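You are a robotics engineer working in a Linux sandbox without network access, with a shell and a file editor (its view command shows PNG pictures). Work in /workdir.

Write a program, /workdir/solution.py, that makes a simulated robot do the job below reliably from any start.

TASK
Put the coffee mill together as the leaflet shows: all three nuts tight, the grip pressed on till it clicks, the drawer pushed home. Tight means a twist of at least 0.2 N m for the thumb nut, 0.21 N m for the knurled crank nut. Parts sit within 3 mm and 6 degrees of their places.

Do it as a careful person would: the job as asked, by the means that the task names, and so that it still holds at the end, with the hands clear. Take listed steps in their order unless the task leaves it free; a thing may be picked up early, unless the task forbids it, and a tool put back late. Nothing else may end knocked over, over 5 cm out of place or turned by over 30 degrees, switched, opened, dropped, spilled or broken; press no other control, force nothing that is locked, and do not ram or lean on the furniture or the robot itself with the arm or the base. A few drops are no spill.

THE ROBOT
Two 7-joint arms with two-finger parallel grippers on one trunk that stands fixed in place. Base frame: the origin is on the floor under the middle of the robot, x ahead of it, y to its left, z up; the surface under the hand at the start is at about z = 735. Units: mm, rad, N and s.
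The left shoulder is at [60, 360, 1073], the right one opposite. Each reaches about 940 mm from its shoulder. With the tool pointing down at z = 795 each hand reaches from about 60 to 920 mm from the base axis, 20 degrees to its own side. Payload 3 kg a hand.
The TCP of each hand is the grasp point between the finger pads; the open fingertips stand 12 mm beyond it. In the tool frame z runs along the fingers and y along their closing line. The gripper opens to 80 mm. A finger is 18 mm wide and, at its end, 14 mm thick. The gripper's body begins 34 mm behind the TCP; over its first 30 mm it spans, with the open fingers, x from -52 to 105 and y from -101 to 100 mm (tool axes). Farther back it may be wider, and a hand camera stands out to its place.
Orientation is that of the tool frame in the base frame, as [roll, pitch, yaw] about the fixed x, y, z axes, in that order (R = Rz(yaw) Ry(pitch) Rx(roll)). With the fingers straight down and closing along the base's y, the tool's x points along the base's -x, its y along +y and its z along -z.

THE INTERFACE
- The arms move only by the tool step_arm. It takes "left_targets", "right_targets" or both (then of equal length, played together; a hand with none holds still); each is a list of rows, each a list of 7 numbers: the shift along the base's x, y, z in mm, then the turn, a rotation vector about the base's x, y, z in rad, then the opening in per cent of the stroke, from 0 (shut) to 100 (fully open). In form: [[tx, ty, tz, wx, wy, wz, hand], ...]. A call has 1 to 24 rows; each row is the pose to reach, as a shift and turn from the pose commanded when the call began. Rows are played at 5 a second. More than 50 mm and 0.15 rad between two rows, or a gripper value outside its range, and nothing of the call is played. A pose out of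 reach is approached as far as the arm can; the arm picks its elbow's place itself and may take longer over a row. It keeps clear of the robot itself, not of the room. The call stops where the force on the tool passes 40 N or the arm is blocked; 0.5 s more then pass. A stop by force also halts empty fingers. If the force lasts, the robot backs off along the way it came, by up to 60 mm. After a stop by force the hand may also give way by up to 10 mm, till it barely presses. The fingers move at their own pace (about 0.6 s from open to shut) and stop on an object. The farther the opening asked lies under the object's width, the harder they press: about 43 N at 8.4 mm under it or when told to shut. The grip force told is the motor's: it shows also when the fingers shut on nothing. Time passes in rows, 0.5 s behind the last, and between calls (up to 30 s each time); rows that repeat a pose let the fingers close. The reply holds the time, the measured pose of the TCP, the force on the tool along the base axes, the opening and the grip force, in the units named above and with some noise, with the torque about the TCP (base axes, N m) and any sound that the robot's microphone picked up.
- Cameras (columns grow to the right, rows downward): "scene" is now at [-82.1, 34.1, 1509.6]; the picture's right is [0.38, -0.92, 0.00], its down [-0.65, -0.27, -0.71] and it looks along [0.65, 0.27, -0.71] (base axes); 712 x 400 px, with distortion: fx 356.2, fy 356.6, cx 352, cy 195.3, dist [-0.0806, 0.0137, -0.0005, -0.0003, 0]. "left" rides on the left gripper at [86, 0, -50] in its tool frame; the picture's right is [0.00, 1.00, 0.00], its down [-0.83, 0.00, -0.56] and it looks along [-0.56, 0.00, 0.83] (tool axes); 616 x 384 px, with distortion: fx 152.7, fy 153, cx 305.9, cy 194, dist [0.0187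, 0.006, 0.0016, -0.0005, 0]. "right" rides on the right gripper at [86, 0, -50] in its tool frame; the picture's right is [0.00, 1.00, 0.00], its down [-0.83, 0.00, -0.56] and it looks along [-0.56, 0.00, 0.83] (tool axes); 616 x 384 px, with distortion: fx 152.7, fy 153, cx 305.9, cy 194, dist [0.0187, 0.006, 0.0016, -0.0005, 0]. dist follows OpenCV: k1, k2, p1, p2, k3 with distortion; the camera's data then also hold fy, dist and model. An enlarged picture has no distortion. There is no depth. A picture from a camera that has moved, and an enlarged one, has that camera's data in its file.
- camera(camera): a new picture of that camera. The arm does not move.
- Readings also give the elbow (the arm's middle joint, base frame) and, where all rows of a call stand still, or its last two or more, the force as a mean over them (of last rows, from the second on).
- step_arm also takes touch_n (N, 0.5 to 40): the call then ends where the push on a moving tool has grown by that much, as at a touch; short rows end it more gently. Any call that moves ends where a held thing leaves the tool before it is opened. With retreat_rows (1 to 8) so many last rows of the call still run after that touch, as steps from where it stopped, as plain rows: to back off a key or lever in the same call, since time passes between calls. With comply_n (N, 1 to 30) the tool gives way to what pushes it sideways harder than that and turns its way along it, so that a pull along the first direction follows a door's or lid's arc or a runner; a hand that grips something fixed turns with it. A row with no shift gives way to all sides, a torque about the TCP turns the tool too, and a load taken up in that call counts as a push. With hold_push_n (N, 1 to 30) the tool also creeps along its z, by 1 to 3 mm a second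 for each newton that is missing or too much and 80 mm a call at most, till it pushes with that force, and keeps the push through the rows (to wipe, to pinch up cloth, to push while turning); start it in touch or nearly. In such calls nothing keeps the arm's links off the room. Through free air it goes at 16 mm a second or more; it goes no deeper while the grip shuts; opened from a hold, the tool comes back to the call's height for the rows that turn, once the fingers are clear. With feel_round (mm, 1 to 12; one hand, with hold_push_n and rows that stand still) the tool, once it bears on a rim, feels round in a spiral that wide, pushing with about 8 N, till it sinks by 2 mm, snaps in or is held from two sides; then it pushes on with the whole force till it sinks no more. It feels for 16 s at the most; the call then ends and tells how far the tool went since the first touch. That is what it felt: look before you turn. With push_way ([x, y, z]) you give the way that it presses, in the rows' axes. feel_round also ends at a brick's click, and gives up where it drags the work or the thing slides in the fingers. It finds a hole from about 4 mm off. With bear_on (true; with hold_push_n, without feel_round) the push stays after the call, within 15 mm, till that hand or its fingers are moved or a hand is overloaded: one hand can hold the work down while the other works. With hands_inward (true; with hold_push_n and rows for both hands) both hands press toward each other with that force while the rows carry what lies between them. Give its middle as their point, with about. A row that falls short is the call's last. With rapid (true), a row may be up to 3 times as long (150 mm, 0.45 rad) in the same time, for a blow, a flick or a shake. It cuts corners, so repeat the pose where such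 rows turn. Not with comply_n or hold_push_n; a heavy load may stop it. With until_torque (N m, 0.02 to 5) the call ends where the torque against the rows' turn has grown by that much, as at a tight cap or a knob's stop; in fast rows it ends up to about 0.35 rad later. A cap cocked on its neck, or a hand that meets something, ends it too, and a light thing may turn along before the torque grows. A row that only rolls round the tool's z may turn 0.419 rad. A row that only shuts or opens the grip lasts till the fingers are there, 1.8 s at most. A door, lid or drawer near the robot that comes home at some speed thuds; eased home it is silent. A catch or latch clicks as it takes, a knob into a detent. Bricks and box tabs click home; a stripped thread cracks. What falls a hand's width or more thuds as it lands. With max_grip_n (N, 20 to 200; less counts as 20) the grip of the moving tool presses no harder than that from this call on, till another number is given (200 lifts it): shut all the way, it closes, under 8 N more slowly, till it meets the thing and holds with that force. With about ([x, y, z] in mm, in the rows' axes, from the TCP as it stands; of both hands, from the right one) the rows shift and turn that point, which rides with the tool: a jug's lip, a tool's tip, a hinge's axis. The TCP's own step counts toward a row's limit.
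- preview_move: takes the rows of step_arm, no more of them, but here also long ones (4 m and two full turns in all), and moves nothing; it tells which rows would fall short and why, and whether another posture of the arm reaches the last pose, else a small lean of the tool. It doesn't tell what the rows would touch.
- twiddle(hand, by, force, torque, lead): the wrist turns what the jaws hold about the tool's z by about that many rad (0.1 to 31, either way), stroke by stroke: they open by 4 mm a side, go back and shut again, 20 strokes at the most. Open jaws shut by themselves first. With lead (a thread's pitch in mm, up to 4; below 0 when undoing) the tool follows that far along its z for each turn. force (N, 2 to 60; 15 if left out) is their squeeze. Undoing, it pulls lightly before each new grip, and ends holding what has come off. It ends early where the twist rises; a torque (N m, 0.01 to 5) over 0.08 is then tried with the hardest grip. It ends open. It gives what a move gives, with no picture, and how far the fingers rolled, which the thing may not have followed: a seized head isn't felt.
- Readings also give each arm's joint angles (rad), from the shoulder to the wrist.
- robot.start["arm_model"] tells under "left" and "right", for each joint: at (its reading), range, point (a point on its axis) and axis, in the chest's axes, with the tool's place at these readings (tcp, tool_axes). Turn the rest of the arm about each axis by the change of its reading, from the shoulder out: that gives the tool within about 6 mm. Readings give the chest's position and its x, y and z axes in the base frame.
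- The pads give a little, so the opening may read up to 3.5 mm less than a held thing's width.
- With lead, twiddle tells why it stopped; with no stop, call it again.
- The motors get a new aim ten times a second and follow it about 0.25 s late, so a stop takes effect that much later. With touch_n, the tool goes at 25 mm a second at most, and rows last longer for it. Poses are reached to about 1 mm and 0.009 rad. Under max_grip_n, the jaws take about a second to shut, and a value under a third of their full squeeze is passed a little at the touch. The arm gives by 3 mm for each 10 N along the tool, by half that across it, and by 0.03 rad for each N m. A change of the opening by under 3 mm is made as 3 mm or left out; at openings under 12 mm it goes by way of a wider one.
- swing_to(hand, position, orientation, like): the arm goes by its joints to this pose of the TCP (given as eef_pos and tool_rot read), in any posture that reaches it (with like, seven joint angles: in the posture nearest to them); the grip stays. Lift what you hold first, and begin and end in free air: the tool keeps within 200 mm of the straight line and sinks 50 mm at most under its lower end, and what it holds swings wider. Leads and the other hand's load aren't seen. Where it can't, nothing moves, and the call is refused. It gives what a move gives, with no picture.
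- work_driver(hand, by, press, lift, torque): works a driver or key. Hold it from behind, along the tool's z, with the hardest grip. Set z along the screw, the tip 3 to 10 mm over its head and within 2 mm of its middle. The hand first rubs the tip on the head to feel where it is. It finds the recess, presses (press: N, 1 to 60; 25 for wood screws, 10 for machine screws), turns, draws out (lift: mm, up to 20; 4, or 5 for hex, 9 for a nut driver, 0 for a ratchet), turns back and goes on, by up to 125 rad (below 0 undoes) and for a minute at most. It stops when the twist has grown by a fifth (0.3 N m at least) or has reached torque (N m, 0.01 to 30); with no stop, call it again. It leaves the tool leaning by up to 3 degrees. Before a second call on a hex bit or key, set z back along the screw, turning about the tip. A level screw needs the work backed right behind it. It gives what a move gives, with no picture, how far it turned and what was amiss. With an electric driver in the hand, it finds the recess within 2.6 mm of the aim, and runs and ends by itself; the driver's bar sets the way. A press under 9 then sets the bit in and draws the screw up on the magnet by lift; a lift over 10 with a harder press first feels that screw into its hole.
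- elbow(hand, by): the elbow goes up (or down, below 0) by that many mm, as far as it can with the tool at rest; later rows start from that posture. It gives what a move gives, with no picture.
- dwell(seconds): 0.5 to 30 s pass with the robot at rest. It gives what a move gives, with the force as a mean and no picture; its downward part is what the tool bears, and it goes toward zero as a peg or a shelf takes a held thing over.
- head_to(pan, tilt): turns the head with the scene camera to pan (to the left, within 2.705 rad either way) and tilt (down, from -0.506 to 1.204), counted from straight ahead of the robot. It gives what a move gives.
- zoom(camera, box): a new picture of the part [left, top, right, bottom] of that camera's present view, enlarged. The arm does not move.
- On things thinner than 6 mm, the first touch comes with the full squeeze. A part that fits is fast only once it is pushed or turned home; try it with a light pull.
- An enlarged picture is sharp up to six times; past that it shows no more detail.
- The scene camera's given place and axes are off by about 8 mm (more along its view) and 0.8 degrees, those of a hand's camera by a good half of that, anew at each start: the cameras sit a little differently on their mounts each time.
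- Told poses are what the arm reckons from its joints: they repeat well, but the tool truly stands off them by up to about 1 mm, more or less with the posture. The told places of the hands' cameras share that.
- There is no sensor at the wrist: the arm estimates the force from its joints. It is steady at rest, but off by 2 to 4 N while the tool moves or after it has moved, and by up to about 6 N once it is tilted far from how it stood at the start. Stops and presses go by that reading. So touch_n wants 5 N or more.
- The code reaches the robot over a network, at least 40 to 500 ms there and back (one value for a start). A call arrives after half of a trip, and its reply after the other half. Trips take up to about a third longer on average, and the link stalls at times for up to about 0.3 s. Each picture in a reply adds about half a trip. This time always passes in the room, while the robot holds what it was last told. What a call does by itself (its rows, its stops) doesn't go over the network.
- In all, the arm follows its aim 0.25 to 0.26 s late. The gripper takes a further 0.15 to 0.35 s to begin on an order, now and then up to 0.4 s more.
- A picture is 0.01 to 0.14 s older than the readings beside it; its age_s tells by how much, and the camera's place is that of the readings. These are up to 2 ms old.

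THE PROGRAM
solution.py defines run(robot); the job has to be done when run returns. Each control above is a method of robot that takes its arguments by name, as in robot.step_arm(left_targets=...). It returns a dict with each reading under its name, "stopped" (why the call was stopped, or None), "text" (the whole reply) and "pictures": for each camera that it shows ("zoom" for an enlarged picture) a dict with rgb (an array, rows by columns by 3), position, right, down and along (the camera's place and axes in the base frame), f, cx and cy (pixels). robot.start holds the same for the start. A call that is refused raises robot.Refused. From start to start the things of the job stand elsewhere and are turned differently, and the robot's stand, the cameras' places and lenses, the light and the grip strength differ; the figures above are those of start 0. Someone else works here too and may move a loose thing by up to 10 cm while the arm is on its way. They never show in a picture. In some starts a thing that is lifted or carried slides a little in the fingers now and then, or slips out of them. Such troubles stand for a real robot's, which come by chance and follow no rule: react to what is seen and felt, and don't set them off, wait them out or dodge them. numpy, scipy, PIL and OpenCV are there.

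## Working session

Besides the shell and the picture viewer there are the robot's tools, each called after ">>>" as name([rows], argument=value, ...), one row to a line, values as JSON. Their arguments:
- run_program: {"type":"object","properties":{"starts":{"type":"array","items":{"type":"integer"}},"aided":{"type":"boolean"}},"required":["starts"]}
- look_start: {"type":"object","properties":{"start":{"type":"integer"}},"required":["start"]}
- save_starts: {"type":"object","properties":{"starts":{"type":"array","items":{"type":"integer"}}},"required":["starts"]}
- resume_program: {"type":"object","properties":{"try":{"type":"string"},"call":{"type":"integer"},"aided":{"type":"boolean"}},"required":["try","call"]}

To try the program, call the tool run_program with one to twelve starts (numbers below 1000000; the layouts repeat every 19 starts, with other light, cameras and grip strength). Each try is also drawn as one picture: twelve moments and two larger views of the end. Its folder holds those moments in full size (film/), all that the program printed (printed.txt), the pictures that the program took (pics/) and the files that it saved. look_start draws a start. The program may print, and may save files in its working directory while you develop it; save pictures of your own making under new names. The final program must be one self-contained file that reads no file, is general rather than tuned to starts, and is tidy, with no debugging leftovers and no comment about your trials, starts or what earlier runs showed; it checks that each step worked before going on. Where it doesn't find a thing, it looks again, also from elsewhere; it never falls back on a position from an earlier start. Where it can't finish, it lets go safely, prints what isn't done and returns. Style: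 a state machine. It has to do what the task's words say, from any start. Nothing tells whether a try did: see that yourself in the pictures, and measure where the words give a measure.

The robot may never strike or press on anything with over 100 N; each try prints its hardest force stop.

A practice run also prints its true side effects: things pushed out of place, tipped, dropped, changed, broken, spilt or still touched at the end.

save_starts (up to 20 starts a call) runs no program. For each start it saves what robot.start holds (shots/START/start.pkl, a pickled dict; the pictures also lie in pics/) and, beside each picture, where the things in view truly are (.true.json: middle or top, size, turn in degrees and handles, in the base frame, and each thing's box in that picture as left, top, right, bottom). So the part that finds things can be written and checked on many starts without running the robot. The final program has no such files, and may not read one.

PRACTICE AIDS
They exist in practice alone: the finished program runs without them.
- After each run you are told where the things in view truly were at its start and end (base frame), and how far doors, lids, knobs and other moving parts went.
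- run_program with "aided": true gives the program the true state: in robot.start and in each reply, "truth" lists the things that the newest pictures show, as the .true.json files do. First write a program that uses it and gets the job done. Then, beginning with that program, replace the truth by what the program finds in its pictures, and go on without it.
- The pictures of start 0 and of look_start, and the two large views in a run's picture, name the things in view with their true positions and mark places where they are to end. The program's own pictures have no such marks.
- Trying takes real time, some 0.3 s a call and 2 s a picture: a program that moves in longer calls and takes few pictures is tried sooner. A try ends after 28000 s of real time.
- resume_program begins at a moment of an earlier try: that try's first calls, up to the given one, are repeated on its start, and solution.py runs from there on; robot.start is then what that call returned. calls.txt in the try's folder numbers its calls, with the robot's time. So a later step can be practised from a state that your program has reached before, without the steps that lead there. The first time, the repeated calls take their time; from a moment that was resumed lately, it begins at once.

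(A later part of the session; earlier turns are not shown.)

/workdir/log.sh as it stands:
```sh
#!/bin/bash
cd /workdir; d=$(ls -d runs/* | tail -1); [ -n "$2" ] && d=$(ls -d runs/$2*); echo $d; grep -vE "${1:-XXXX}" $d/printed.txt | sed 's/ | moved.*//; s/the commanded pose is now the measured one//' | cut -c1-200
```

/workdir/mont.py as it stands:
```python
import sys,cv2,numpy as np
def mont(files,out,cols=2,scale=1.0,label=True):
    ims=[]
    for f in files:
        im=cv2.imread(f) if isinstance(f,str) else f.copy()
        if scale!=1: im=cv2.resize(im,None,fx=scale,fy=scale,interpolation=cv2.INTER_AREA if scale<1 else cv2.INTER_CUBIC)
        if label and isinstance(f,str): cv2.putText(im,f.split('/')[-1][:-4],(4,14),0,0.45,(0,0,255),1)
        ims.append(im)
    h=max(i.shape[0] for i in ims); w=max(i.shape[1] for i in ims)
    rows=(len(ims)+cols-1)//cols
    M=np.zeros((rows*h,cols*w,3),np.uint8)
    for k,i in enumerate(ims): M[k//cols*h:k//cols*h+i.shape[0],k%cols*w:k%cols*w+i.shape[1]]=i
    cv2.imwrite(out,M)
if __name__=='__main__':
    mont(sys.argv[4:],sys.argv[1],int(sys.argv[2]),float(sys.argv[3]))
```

View /tmp/a.png

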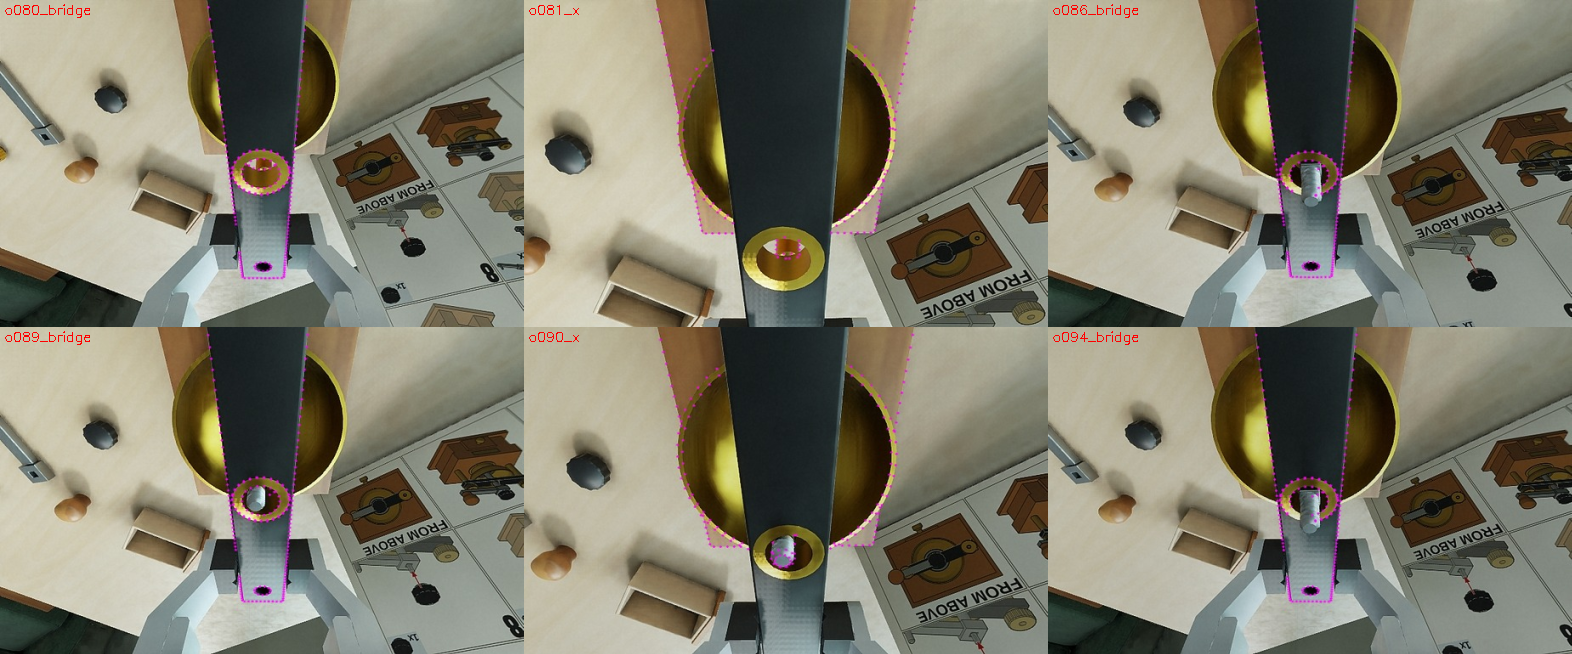

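```bash
cd /workdir && f(){ grep -vE 'checkpoint|^   crank|TEXT' runs/022_start$1/printed.txt | sed "s/the commanded pose is now the measured one//" | cut -c1-${3:-170}| sed -n "$2"; }; f 4 '/>>> crank/,/\[165\] down/p'; echo; f 1 '/>>> ring/,$p' 190| grep -vE 'fit |picked|lowered|twiddled' | sed 's/\[(\[.*//' | head -60; echo; f 2 '/>>> ring/,$p' 190| grep -vE 'fit |picked|lowered|twiddled' | sed 's/\[(\[.*//'| head -60
```

```text
>>> crank 3.4 left True grasp [ 0.   0.  14.5] yaw 180.00 tilt [0. 0.] t 511.4
   [151] fit crank [746.79  33.45 734.47] yaw 163.11 tilt [ 0. -0.] share 0.68 | moved [ 0.18 -0.01 -0.03] yaw 0.11 tilt [ 0. -0.]
   [153] fit crank [747.88  33.34 734.31] yaw 163.13 tilt [ 0.   -0.01] share 0.72 | moved [-0.12  0.08 -0.17] yaw 0.02 tilt [-0.   -0.01]
   [153] fit crank [747.98  33.25 734.16] yaw 163.12 tilt [0.01 0.  ] share 0.68 | moved [-0.12  0.06 -0.15] yaw -0.01 tilt [0.   0.01]
   [156] fit crank [747.35  33.57 734.16] yaw 163.06 tilt [0.   0.26] share 0.69 | moved [ 0.69 -0.13 -0.  ] yaw -0.07 tilt [-0.    0.26]
   [156] fit crank [748.81  33.19 733.77] yaw 162.77 tilt [-0.18  2.85] share 0.88 | moved [-1.51 -0.07 -0.39] yaw -0.29 tilt [-0.18  2.59]
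   [158] fit crank [748.99  33.26 763.25] yaw 162.75 tilt [-0.24  2.92] share 0.87 | moved [-0.09  0.01 -0.02] yaw -0.02 tilt [-0.05  0.07]
[158] picked t 523.9 [747.7  33.4 777.3] yaw -16.99 tilt [ 0.09 -0.23] F [-0.1  0.6 -1.6] M [-0.13, -0.05, -0.02] w 21.6 34.4
   [161] fit crank [673.37 389.91 922.5 ] yaw 25.98 tilt [ 0.17 -2.3 ] share 0.79 | moved [3.94 0.18 2.41] yaw 0.32 tilt [ 0.34 -4.81]
   [162] fit x [670.57 388.76 734.1 ] yaw 26.24 tilt [0.07 0.09] share 0.80 | moved [ 0.29 -0.73 -0.02] yaw 0.34 tilt [0. 0.]
   [163] fit spindle [671.28 388.55 796.63] yaw 25.72 tilt [0.08 0.04] share 0.00 | moved [0. 0. 0.] yaw 0.00 tilt [-0.  0.]
   ! 165 step_arm ["stopped in row 6 (left hand): TOUCH"]
   [165] down [ 0.68  0.6  26.28] yaw -0.41 tilt [-0.12 -0.23]

>>> ring 4.4 left True grasp [ 0.  0. 21.] yaw 45.00 tilt [0. 0.] t 0.0
   ! 23 step_arm ["stopped in row 7 (left hand): TOUCH"]
   [23] down [-0.12 -0.15 12.78] yaw 0.09 tilt [ 0.13 -0.11]
   ! 24 step_arm ['the left tool went since the first touch: [-1.3, -0.5, 0.0]']
   [24] felt [ 0.42 -1.3   6.38] yaw -0.20 tilt [0.26 0.02]
   [25] seen [ 0.42 -1.3   6.38] yaw -0.20 tilt [0.26 0.02]
   [30] LOOK ring [0.24 0.33 0.53] yaw -1.45 tilt [0.05 0.13] 0.97 
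>>> spindle 0.0 left True grasp [ 0.  0. 90.] yaw 60.00 tilt [0. 0.] t 47.5
   [45] down [-0.48 -0.99 -0.71] yaw -0.02 tilt [-0.48 -0.03]
   [46] seen [-0.15 -0.62 -0.84] yaw 0.07 tilt [-0.32 -0.18]
   [50] LOOK spindle [-0.21  0.05 -0.24] yaw -0.20 tilt [-0.12  0.11] 0.86 
>>> hopper 3.9 left True grasp [ 36.89 -21.3   44.5 ] yaw 65.17 tilt [20.88 27.43] t 73.4
   [66] down [ 0.38 -0.24  1.5 ] yaw -0.13 tilt [-0.01 -0.37]
   [67] seen [ 0.38 -0.24  1.5 ] yaw -0.13 tilt [-0.01 -0.37]
   [71] LOOK hopper [-0.23  0.13  0.45] yaw -0.28 tilt [0.05 0.04] 0.99 
>>> bridge 4.0 left True grasp [37.  0. 14.] yaw 0.00 tilt [0. 0.] t 109.5
   ! 88 step_arm ["stopped in row 4 (left hand): TOUCH"]
   [88] down [-0.17  0.8  28.88] yaw -0.16 tilt [0.27 0.52]
   ! 89 step_arm ['the left tool went since the first touch: [-1.0, 0.9, -0.1]']
   [89] felt [-0.9   0.66 28.94] yaw -1.19 tilt [0.05 0.92]
   [90] seen [-0.9   0.66 28.94] yaw -1.19 tilt [0.05 0.92]
   [97] down [-0.53 -0.26 -0.49] yaw -0.25 tilt [-0.08  0.12]
   [98] seen [-0.9  -0.21  0.09] yaw -0.36 tilt [0.03 0.73]
   [102] LOOK bridge [-0.77  0.12 -0.93] yaw -0.45 tilt [0.04 0.35] 0.98 
>>> thumb1 1.7 left True grasp [ 0.  0. 16.] yaw -60.00 tilt [0. 0.] t 169.5
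   [116] down [ 0.66 -0.94  5.06] yaw 0.06 tilt [-0.1   0.06]
   [117] seen [ 0.66 -0.94  5.06] yaw 0.06 tilt [-0.1   0.06]
   ! 118 twiddle ['fingers rolled: 12.601', 'strokes: 6']
   [120] LOOK thumb1 [0.04 0.05 3.31] yaw -0.06 tilt [0.12 0.09] 0.68 
   ! 121 twiddle ['fingers rolled: 12.601', 'strokes: 6']
   [123] LOOK thumb1 [ 0.01 -0.04  1.42] yaw -0.04 tilt [0.1  0.01] 0.74 
   ! 124 twiddle ['fingers rolled: 12.601', 'strokes: 6']
   [126] LOOK thumb1 [-0.05 -0.   -0.64] yaw 0.07 tilt [0.15 0.05] 0.78 
   ! 127 twiddle ['fingers rolled: 0.297', 'strokes: 2', 'stopped: the twist at the wrist rose to the torque asked for']
   [129] LOOK thumb1 [ 0.05  0.29 -0.49] yaw 0.05 tilt [ 0.09 -0.19] 0.76 
   [132] LOOK thumb1 [-0.09 -0.06 -0.86] yaw 0.05 tilt [-0.1  -0.22] 0.79 
>>> thumb2 1.6 left True grasp [ 0.  0. 16.] yaw 135.00 tilt [0. 0.] t 368.1
   [146] down [-0.07  0.34  5.01] yaw -0.24 tilt [ 0.21 -0.05]
   [147] seen [-0.07  0.34  5.01] yaw -0.24 tilt [ 0.21 -0.05]
   ! 148 twiddle ['fingers rolled: 12.601', 'strokes: 6']
   [150] LOOK thumb2 [ 0.33 -0.4   3.59] yaw -0.02 tilt [-0.22 -0.23] 0.82 
   ! 151 twiddle ['fingers rolled: 12.601', 'strokes: 6']
   [153] LOOK thumb2 [ 0.31 -0.56  1.63] yaw 0.71 tilt [-0.14 -0.27] 0.84 
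   ! 154 twiddle ['fingers rolled: 12.601', 'strokes: 6']
   [156] LOOK thumb2 [ 0.25 -0.46 -0.36] yaw 0.84 tilt [ 0.01 -0.09] 0.82 
   ! 157 twiddle ['fingers rolled: 12.601', 'strokes: 7']
   [159] LOOK thumb2 [ 0.69 -0.92  0.18] yaw 1.40 tilt [0.13 0.14] 0.78 
   ! 160 twiddle ['fingers rolled: 3.264', 'strokes: 7', 'stopped: the twist at the wrist rose to the torque asked for']
   [162] LOOK thumb2 [ 0.02  0.9  -0.04] yaw 0.98 tilt [-2.18  2.82] 0.41 
   [165] LOOK thumb2 [ 0.06 -0.17 -0.36] yaw 3.00 tilt [0.23 0.19] 0.24 
>>> crank 2.8 left True grasp [ 0.   0.  14.5] yaw 0.00 tilt [0. 0.] t 678.3
   ! 179 step_arm ['stopped in row 2 (left hand): the force on the tool passed its limit at 107 N (the readings are from after the stop); ']
TROUBLE the left arm did not arrive (stopped in row 2 (left hand): the force on the tool passed its limit at 107 N (the readings are from after the stop); )
[179]  t 697.1 [792.7 284.9 922.2] yaw -105.98 tilt [1.01 0.97] F [-2.2 -2.1  3.1] M [0.28, -0.05, 0.03] w 21.6 44.7
[179]  t 697.1 [ 379.8 -440.1 1100.1] yaw 0.03 tilt [0.03 0.  ] F [ 1.   1.2 -0.6] M [-0.56, 0.07, -0.01] w 80.1 0.0

>>> ring 4.3 left True grasp [ 0.  0. 21.] yaw -45.00 tilt [0. 0.] t 0.0
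   ! 23 step_arm ["stopped in row 6 (left hand): TOUCH"]
   [23] down [ 1.05  1.2  13.17] yaw 0.09 tilt [0.15 0.01]
   ! 24 step_arm ['the left tool went since the first touch: [-0.8, -0.6, -7.5]', 'stopped in row 4 (left hand): the force on the tool passed its limit at 40 N (the readings are from after t
   [24] felt [-0.23  0.88  5.57] yaw 1.01 tilt [0.24 0.09]
   [25] seen [-0.23  0.88  5.57] yaw 1.01 tilt [0.24 0.09]
   [29] LOOK ring [ 0.31 -0.16  0.25] yaw 0.72 tilt [0.12 0.12] 0.95 
>>> spindle 0.0 left True grasp [ 0.  0. 90.] yaw 45.00 tilt [0. 0.] t 29.9
   ! 44 step_arm ["stopped in row 9 (left hand): TOUCH"]
   [44] down [-0.49  0.6   0.26] yaw 0.51 tilt [-0.12  0.15]
   [45] seen [-0.47  0.03  0.66] yaw 0.53 tilt [-0.35 -0.03]
   [49] LOOK spindle [-0.39  0.42  0.23] yaw 0.88 tilt [-0.47  0.51] 0.86 
>>> hopper 4.3 left True grasp [ 41.15 -11.03  44.5 ] yaw -110.17 tilt [-20.88  27.43] t 54.0
   [65] down [ 0.07 -0.32  0.78] yaw 0.17 tilt [ 0.22 -0.03]
   [66] seen [ 0.07 -0.32  0.78] yaw 0.17 tilt [ 0.22 -0.03]
   [70] LOOK hopper [-0.39  0.33  0.45] yaw 0.22 tilt [-0.08  0.03] 0.98 
>>> bridge 4.1 left True grasp [-37.   0.  14.] yaw 180.00 tilt [0. 0.] t 89.0
   ! 87 step_arm ["stopped in row 4 (left hand): TOUCH"]
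   [87] down [-0.33  0.06 27.64] yaw 0.32 tilt [ 0.11 -0.33]
   ! 88 step_arm ['the left tool went since the first touch: [-0.9, 1.0, 0.1]']
   [88] felt [-0.2  -1.37 27.23] yaw -0.37 tilt [ 0.11 -0.33]
   [89] seen [-0.02 -1.34 28.94] yaw -0.19 tilt [ 0.07 -2.61]
   [95] down [0.56 0.3  0.06] yaw -0.01 tilt [ 0.08 -0.2 ]
   [96] seen [1.32 0.24 0.99] yaw -0.05 tilt [ 0.07 -0.72]
   [100] LOOK bridge [ 0.66 -0.2  -0.78] yaw -0.03 tilt [ 0.28 -0.54] 0.92 
>>> thumb1 1.6 left True grasp [ 0.  0. 16.] yaw -120.00 tilt [0. 0.] t 142.2
   ! 114 step_arm ["stopped in row 6 (left hand): TOUCH"]
   [114] down [-0.2  -0.51 11.2 ] yaw 0.04 tilt [0.2  0.21]
   ! 115 step_arm ['the left tool went since the first touch: [-2.2, 0.8, -5.1]', 'stopped in row 4 (left hand): it sank and bears again, or is held from two sides; ']
   [115] felt [1.02 1.19 6.39] yaw 0.10 tilt [0.15 0.24]
   [116] seen [1.02 1.19 6.39] yaw 0.10 tilt [0.15 0.24]
   ! 117 twiddle ['fingers rolled: 12.601', 'strokes: 5']
   [119] LOOK thumb1 [-0.15 -0.04  3.82] yaw -0.14 tilt [-0.42  0.35] 0.78 
   ! 120 twiddle ['fingers rolled: 12.601', 'strokes: 5']
   [122] LOOK thumb1 [-0.05 -0.22  1.78] yaw -0.01 tilt [-0.4   0.44] 0.76 
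   ! 123 twiddle ['fingers rolled: 12.13', 'strokes: 7', 'stopped: the twist at the wrist rose to the torque asked for']
   [125] LOOK thumb1 [ 0.12 -0.18 -0.36] yaw -0.05 tilt [-0.44 -0.03] 0.73 
   [128] LOOK thumb1 [ 0.35  0.02 -0.4 ] yaw 0.04 tilt [-0.18  0.15] 0.76 
>>> thumb2 1.7 left True grasp [ 0.  0. 16.] yaw 90.00 tilt [0. 0.] t 329.4
   ! 142 step_arm ["stopped in row 7 (left hand): TOUCH"]
   [142] down [-0.27  0.05  9.23] yaw 0.01 tilt [0.07 0.1 ]
   ! 143 step_arm ['the left tool went since the first touch: [-6.5, 2.3, -0.1]']
   [143] felt [ 2.91 -6.48  5.21] yaw 0.01 tilt [ 0.01 -0.07]
   [144] seen [ 2.91 -6.48  5.21] yaw 0.01 tilt [ 0.01 -0.07]
   ! 145 twiddle ['fingers rolled: 12.601', 'strokes: 6']
   [147] LOOK thumb2 [-0.16 -0.03  3.82] yaw 2.95 tilt [-0.13  0.02] 0.74 
   ! 148 twiddle ['fingers rolled: 12.601', 'strokes: 5']
   [150] LOOK thumb2 [0.   0.43 2.09] yaw 3.08 tilt [ 0.62 -0.22] 0.78 
   ! 151 twiddle ['fingers rolled: 12.601', 'strokes: 5']
   [153] LOOK thumb2 [0.21 0.65 0.34] yaw 3.34 tilt [ 0.54 -0.08] 0.79 
   ! 154 twiddle ['fingers rolled: 4.974', 'strokes: 4', 'stopped: the twist at the wrist rose to the torque asked for']
   [156] LOOK thumb2 [-0.66  0.43  2.48] yaw 2.97 tilt [-1.44 -1.72] 0.38 
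   [159] LOOK thumb2 [0.08 0.02 7.86] yaw 2.90 tilt [-0.03  0.04] 0.04 
>>> crank 3.9 left True grasp [ 0.   0.  14.5] yaw 180.00 tilt [0. 0.] t 557.5
   ! 169 step_arm ['heard: thud', 'stopped in row 10 (left hand): the held thing left the tool; ']
TROUBLE the left arm did not arrive (stopped in row 10 (left hand): the held thing left the tool; )
[169]  t 570.3 [602.5  44.6 900.8] yaw -140.00 tilt [ 0.61 -0.69] F [-0.7  1.5 -0.5] M [0.14, -0.04, -0.02] w 0.0 29.9
[169]  t 570.3 [ 379.4 -439.8 1100.3] yaw 0.03 tilt [0.03 0.  ] F [ 0.1 -0.9 -0.6] M [0.07, 0.05, -0.04] w 80.1 0.1
```

```bash
cd /workdir && ls runs/022_start4/o1[5-7]*; python3 mont.py /tmp/a.png 3 0.85 runs/022_start4/o1{56,58,60,61,62,69,72,73,75}*.jpg
```

```text
runs/022_start4/o151_crank.jpg
runs/022_start4/o153_crank.jpg
runs/022_start4/o156_crank.jpg
runs/022_start4/o158_crank.jpg
runs/022_start4/o161_crank.jpg
runs/022_start4/o162_x.jpg
runs/022_start4/o163_spindle.jpg
runs/022_start4/o169_crank.jpg
runs/022_start4/o172_x.jpg
runs/022_start4/o173_crank.jpg
runs/022_start4/o175_knurled.jpg
runs/022_start4/o176_trouble.jpg[ WARN:0@0.021] global loadsave.cpp:275 findDecoder imread_('runs/022_start4/o160*.jpg'): can't open/read file: check file path/integrity
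Traceback (most recent call last):
  File "/workdir/mont.py", line 15, in <module>
    mont(sys.argv[4:],sys.argv[1],int(sys.argv[2]),float(sys.argv[3]))
    ~~~~^^^^^^^^^^^^^^^^^^^^^^^^^^^^^^^^^^^^^^^^^^^^^^^^^^^^^^^^^^^^^^
  File "/workdir/mont.py", line 6, in mont
    if scale!=1: im=cv2.resize(im,None,fx=scale,fy=scale,interpolation=cv2.INTER_AREA if scale<1 else cv2.INTER_CUBIC)
                    ~~~~~~~~~~^^^^^^^^^^^^^^^^^^^^^^^^^^^^^^^^^^^^^^^^^^^^^^^^^^^^^^^^^^^^^^^^^^^^^^^^^^^^^^^^^^^^^^^^
cv2.error: OpenCV(4.12.0) /io/opencv/modules/imgproc/src/resize.cpp:4208: error: (-215:Assertion failed) !ssize.empty() in function 'resize'
```

View /tmp/a.png

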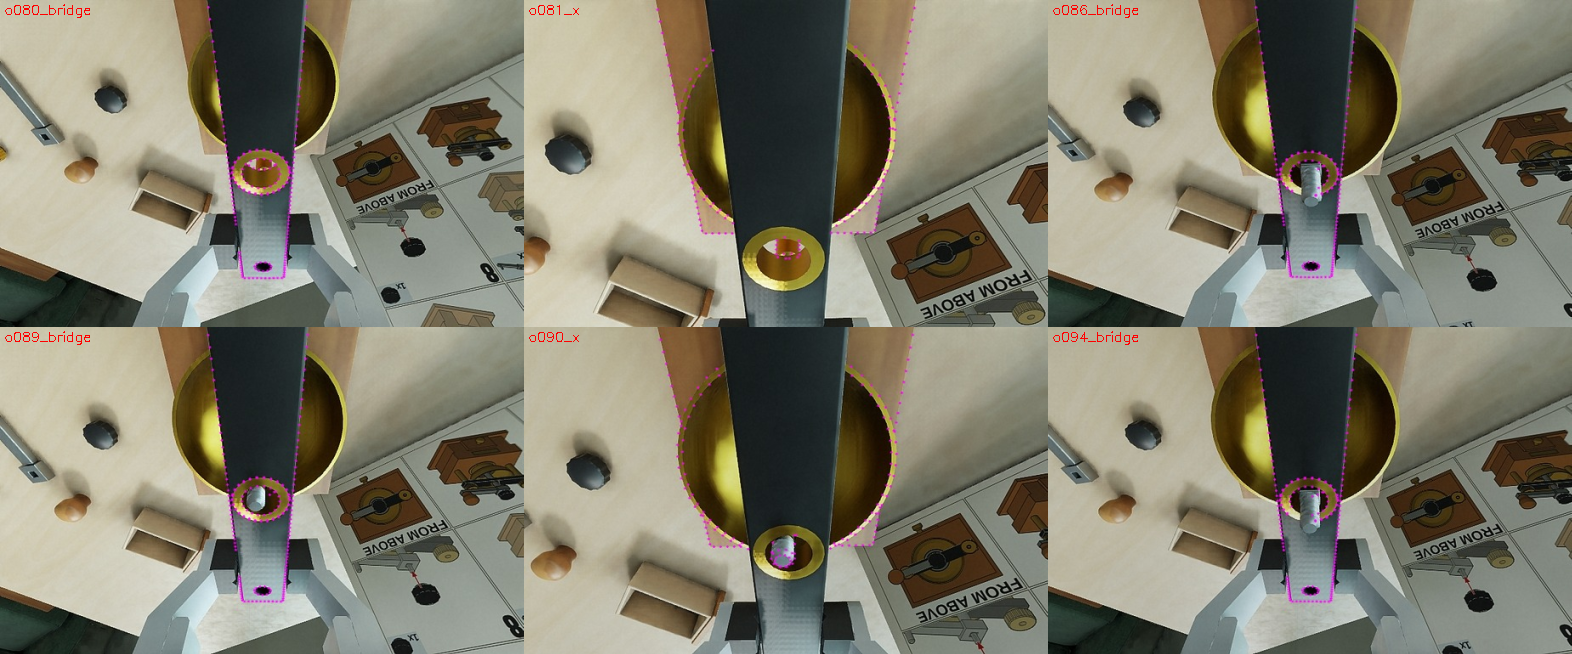

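```bash
cd /workdir && sed -i 's/^    mont(sys.argv\[4:\]/    import os\n    mont([f for f in sys.argv[4:] if os.path.exists(f)]/' mont.py && python3 mont.py /tmp/a.png 3 0.85 runs/022_start4/o1{53,56,61,62,69,72,73,75}*.jpg runs/022_start2/o158*
```

```text
(no output)
```

View /tmp/a.png

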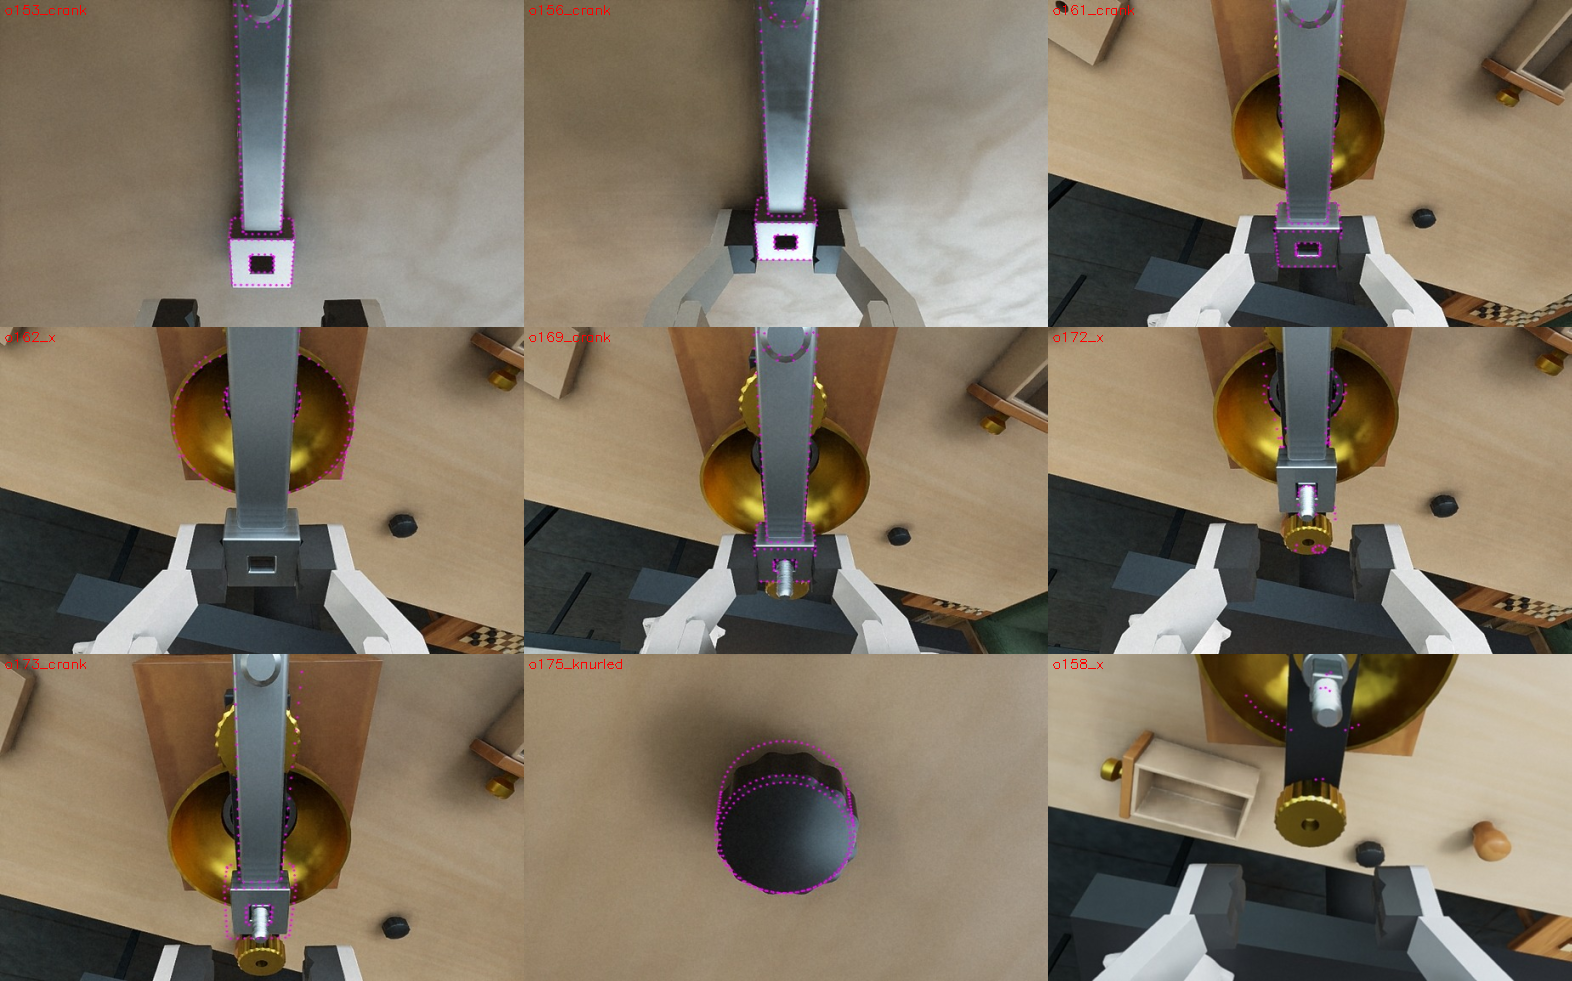

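```bash
cd /workdir && ls -la src dev && wc -l src/*.py
```

```text
dev:
total 17600
drwxr-xr-x  2 agent agent     4096 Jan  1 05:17 .
drwxr-xr-x 10 agent agent     4096 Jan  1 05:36 ..
-rw-r--r--  1 agent agent     1355 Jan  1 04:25 base.py
-rw-r--r--  1 agent agent     2677 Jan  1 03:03 bundle.py
-rw-r--r--  1 agent agent 17800090 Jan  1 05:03 casefront.pkl
-rw-r--r--  1 agent agent     5738 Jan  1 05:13 common.py
-rw-r--r--  1 agent agent     1442 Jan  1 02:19 e1.py
-rw-r--r--  1 agent agent     1287 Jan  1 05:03 e10.py
-rw-r--r--  1 agent agent     2910 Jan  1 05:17 e11.py
-rw-r--r--  1 agent agent     2038 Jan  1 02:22 e2.py
-rw-r--r--  1 agent agent     2037 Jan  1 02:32 e3.py
-rw-r--r--  1 agent agent     1973 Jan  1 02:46 e4.py
-rw-r--r--  1 agent agent      944 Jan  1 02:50 e5.py
-rw-r--r--  1 agent agent      974 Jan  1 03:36 e6.py
-rw-r--r--  1 agent agent     1023 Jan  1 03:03 e7.py
-rw-r--r--  1 agent agent     1541 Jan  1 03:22 e8.py
-rw-r--r--  1 agent agent     1155 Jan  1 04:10 e9.py
-rw-r--r--  1 agent agent     5299 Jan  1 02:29 eng.py
-rw-r--r--  1 agent agent     6275 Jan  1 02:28 fitdims.py
-rw-r--r--  1 agent agent     2296 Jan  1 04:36 found0.pkl
-rw-r--r--  1 agent agent     2312 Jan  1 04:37 found1.pkl
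-rw-r--r--  1 agent agent     2296 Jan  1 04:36 found10.pkl
-rw-r--r--  1 agent agent     2328 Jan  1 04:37 found11.pkl
-rw-r--r--  1 agent agent     2312 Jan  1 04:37 found12.pkl
-rw-r--r--  1 agent agent     2288 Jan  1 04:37 found13.pkl
-rw-r--r--  1 agent agent     2304 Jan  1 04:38 found14.pkl
-rw-r--r--  1 agent agent     2296 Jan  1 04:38 found15.pkl
-rw-r--r--  1 agent agent     2304 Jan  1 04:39 found16.pkl
-rw-r--r--  1 agent agent     2296 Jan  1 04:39 found17.pkl
-rw-r--r--  1 agent agent     2312 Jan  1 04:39 found18.pkl
-rw-r--r--  1 agent agent     2312 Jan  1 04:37 found2.pkl
-rw-r--r--  1 agent agent     2296 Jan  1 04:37 found3.pkl
-rw-r--r--  1 agent agent     2296 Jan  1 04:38 found4.pkl
-rw-r--r--  1 agent agent     2320 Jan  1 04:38 found5.pkl
-rw-r--r--  1 agent agent     2320 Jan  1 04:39 found6.pkl
-rw-r--r--  1 agent agent     2328 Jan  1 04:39 found7.pkl
-rw-r--r--  1 agent agent     2288 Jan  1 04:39 found8.pkl
-rw-r--r--  1 agent agent     2312 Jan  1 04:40 found9.pkl
-rw-r--r--  1 agent agent      780 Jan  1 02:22 geo.py
-rw-r--r--  1 agent agent      562 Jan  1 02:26 grid.py
-rw-r--r--  1 agent agent     2879 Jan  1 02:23 lib0.py
-rw-r--r--  1 agent agent     2494 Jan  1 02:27 meas.py
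-rw-r--r--  1 agent agent     1035 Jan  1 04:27 s1.py
-rw-r--r--  1 agent agent      574 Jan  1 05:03 t_case.py
-rw-r--r--  1 agent agent      387 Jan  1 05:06 t_case2.py
-rw-r--r--  1 agent agent     1284 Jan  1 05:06 t_case3.py
-rw-r--r--  1 agent agent     1023 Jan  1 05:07 t_drawer.py
-rw-r--r--  1 agent agent     1759 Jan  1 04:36 t_find.py
-rw-r--r--  1 agent agent      777 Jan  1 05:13 t_plan.py
-rw-r--r--  1 agent agent     1309 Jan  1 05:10 t_plan2.py
-rw-r--r--  1 agent agent     1205 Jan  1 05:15 t_plan3.py
-rw-r--r--  1 agent agent     2525 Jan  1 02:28 tri.py

src:
total 72
drwxr-xr-x  2 agent agent  4096 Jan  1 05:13 .
drwxr-xr-x 10 agent agent  4096 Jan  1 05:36 ..
-rw-r--r--  1 agent agent  7062 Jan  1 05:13 a_geom.py
-rw-r--r--  1 agent agent  4421 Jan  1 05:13 b_parts.py
-rw-r--r--  1 agent agent  7403 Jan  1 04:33 c_see.py
-rw-r--r--  1 agent agent  5976 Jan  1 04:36 c_zfind.py
-rw-r--r--  1 agent agent  6916 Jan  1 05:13 d_arm.py
-rw-r--r--  1 agent agent  2633 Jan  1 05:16 e_plan.py
-rw-r--r--  1 agent agent  3630 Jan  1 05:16 f_parts.py
-rw-r--r--  1 agent agent 13457 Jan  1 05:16 g_job.py
  210 src/a_geom.py
   75 src/b_parts.py
  164 src/c_see.py
  107 src/c_zfind.py
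  150 src/d_arm.py
   54 src/e_plan.py
   71 src/f_parts.py
  283 src/g_job.py
 1114 total
```

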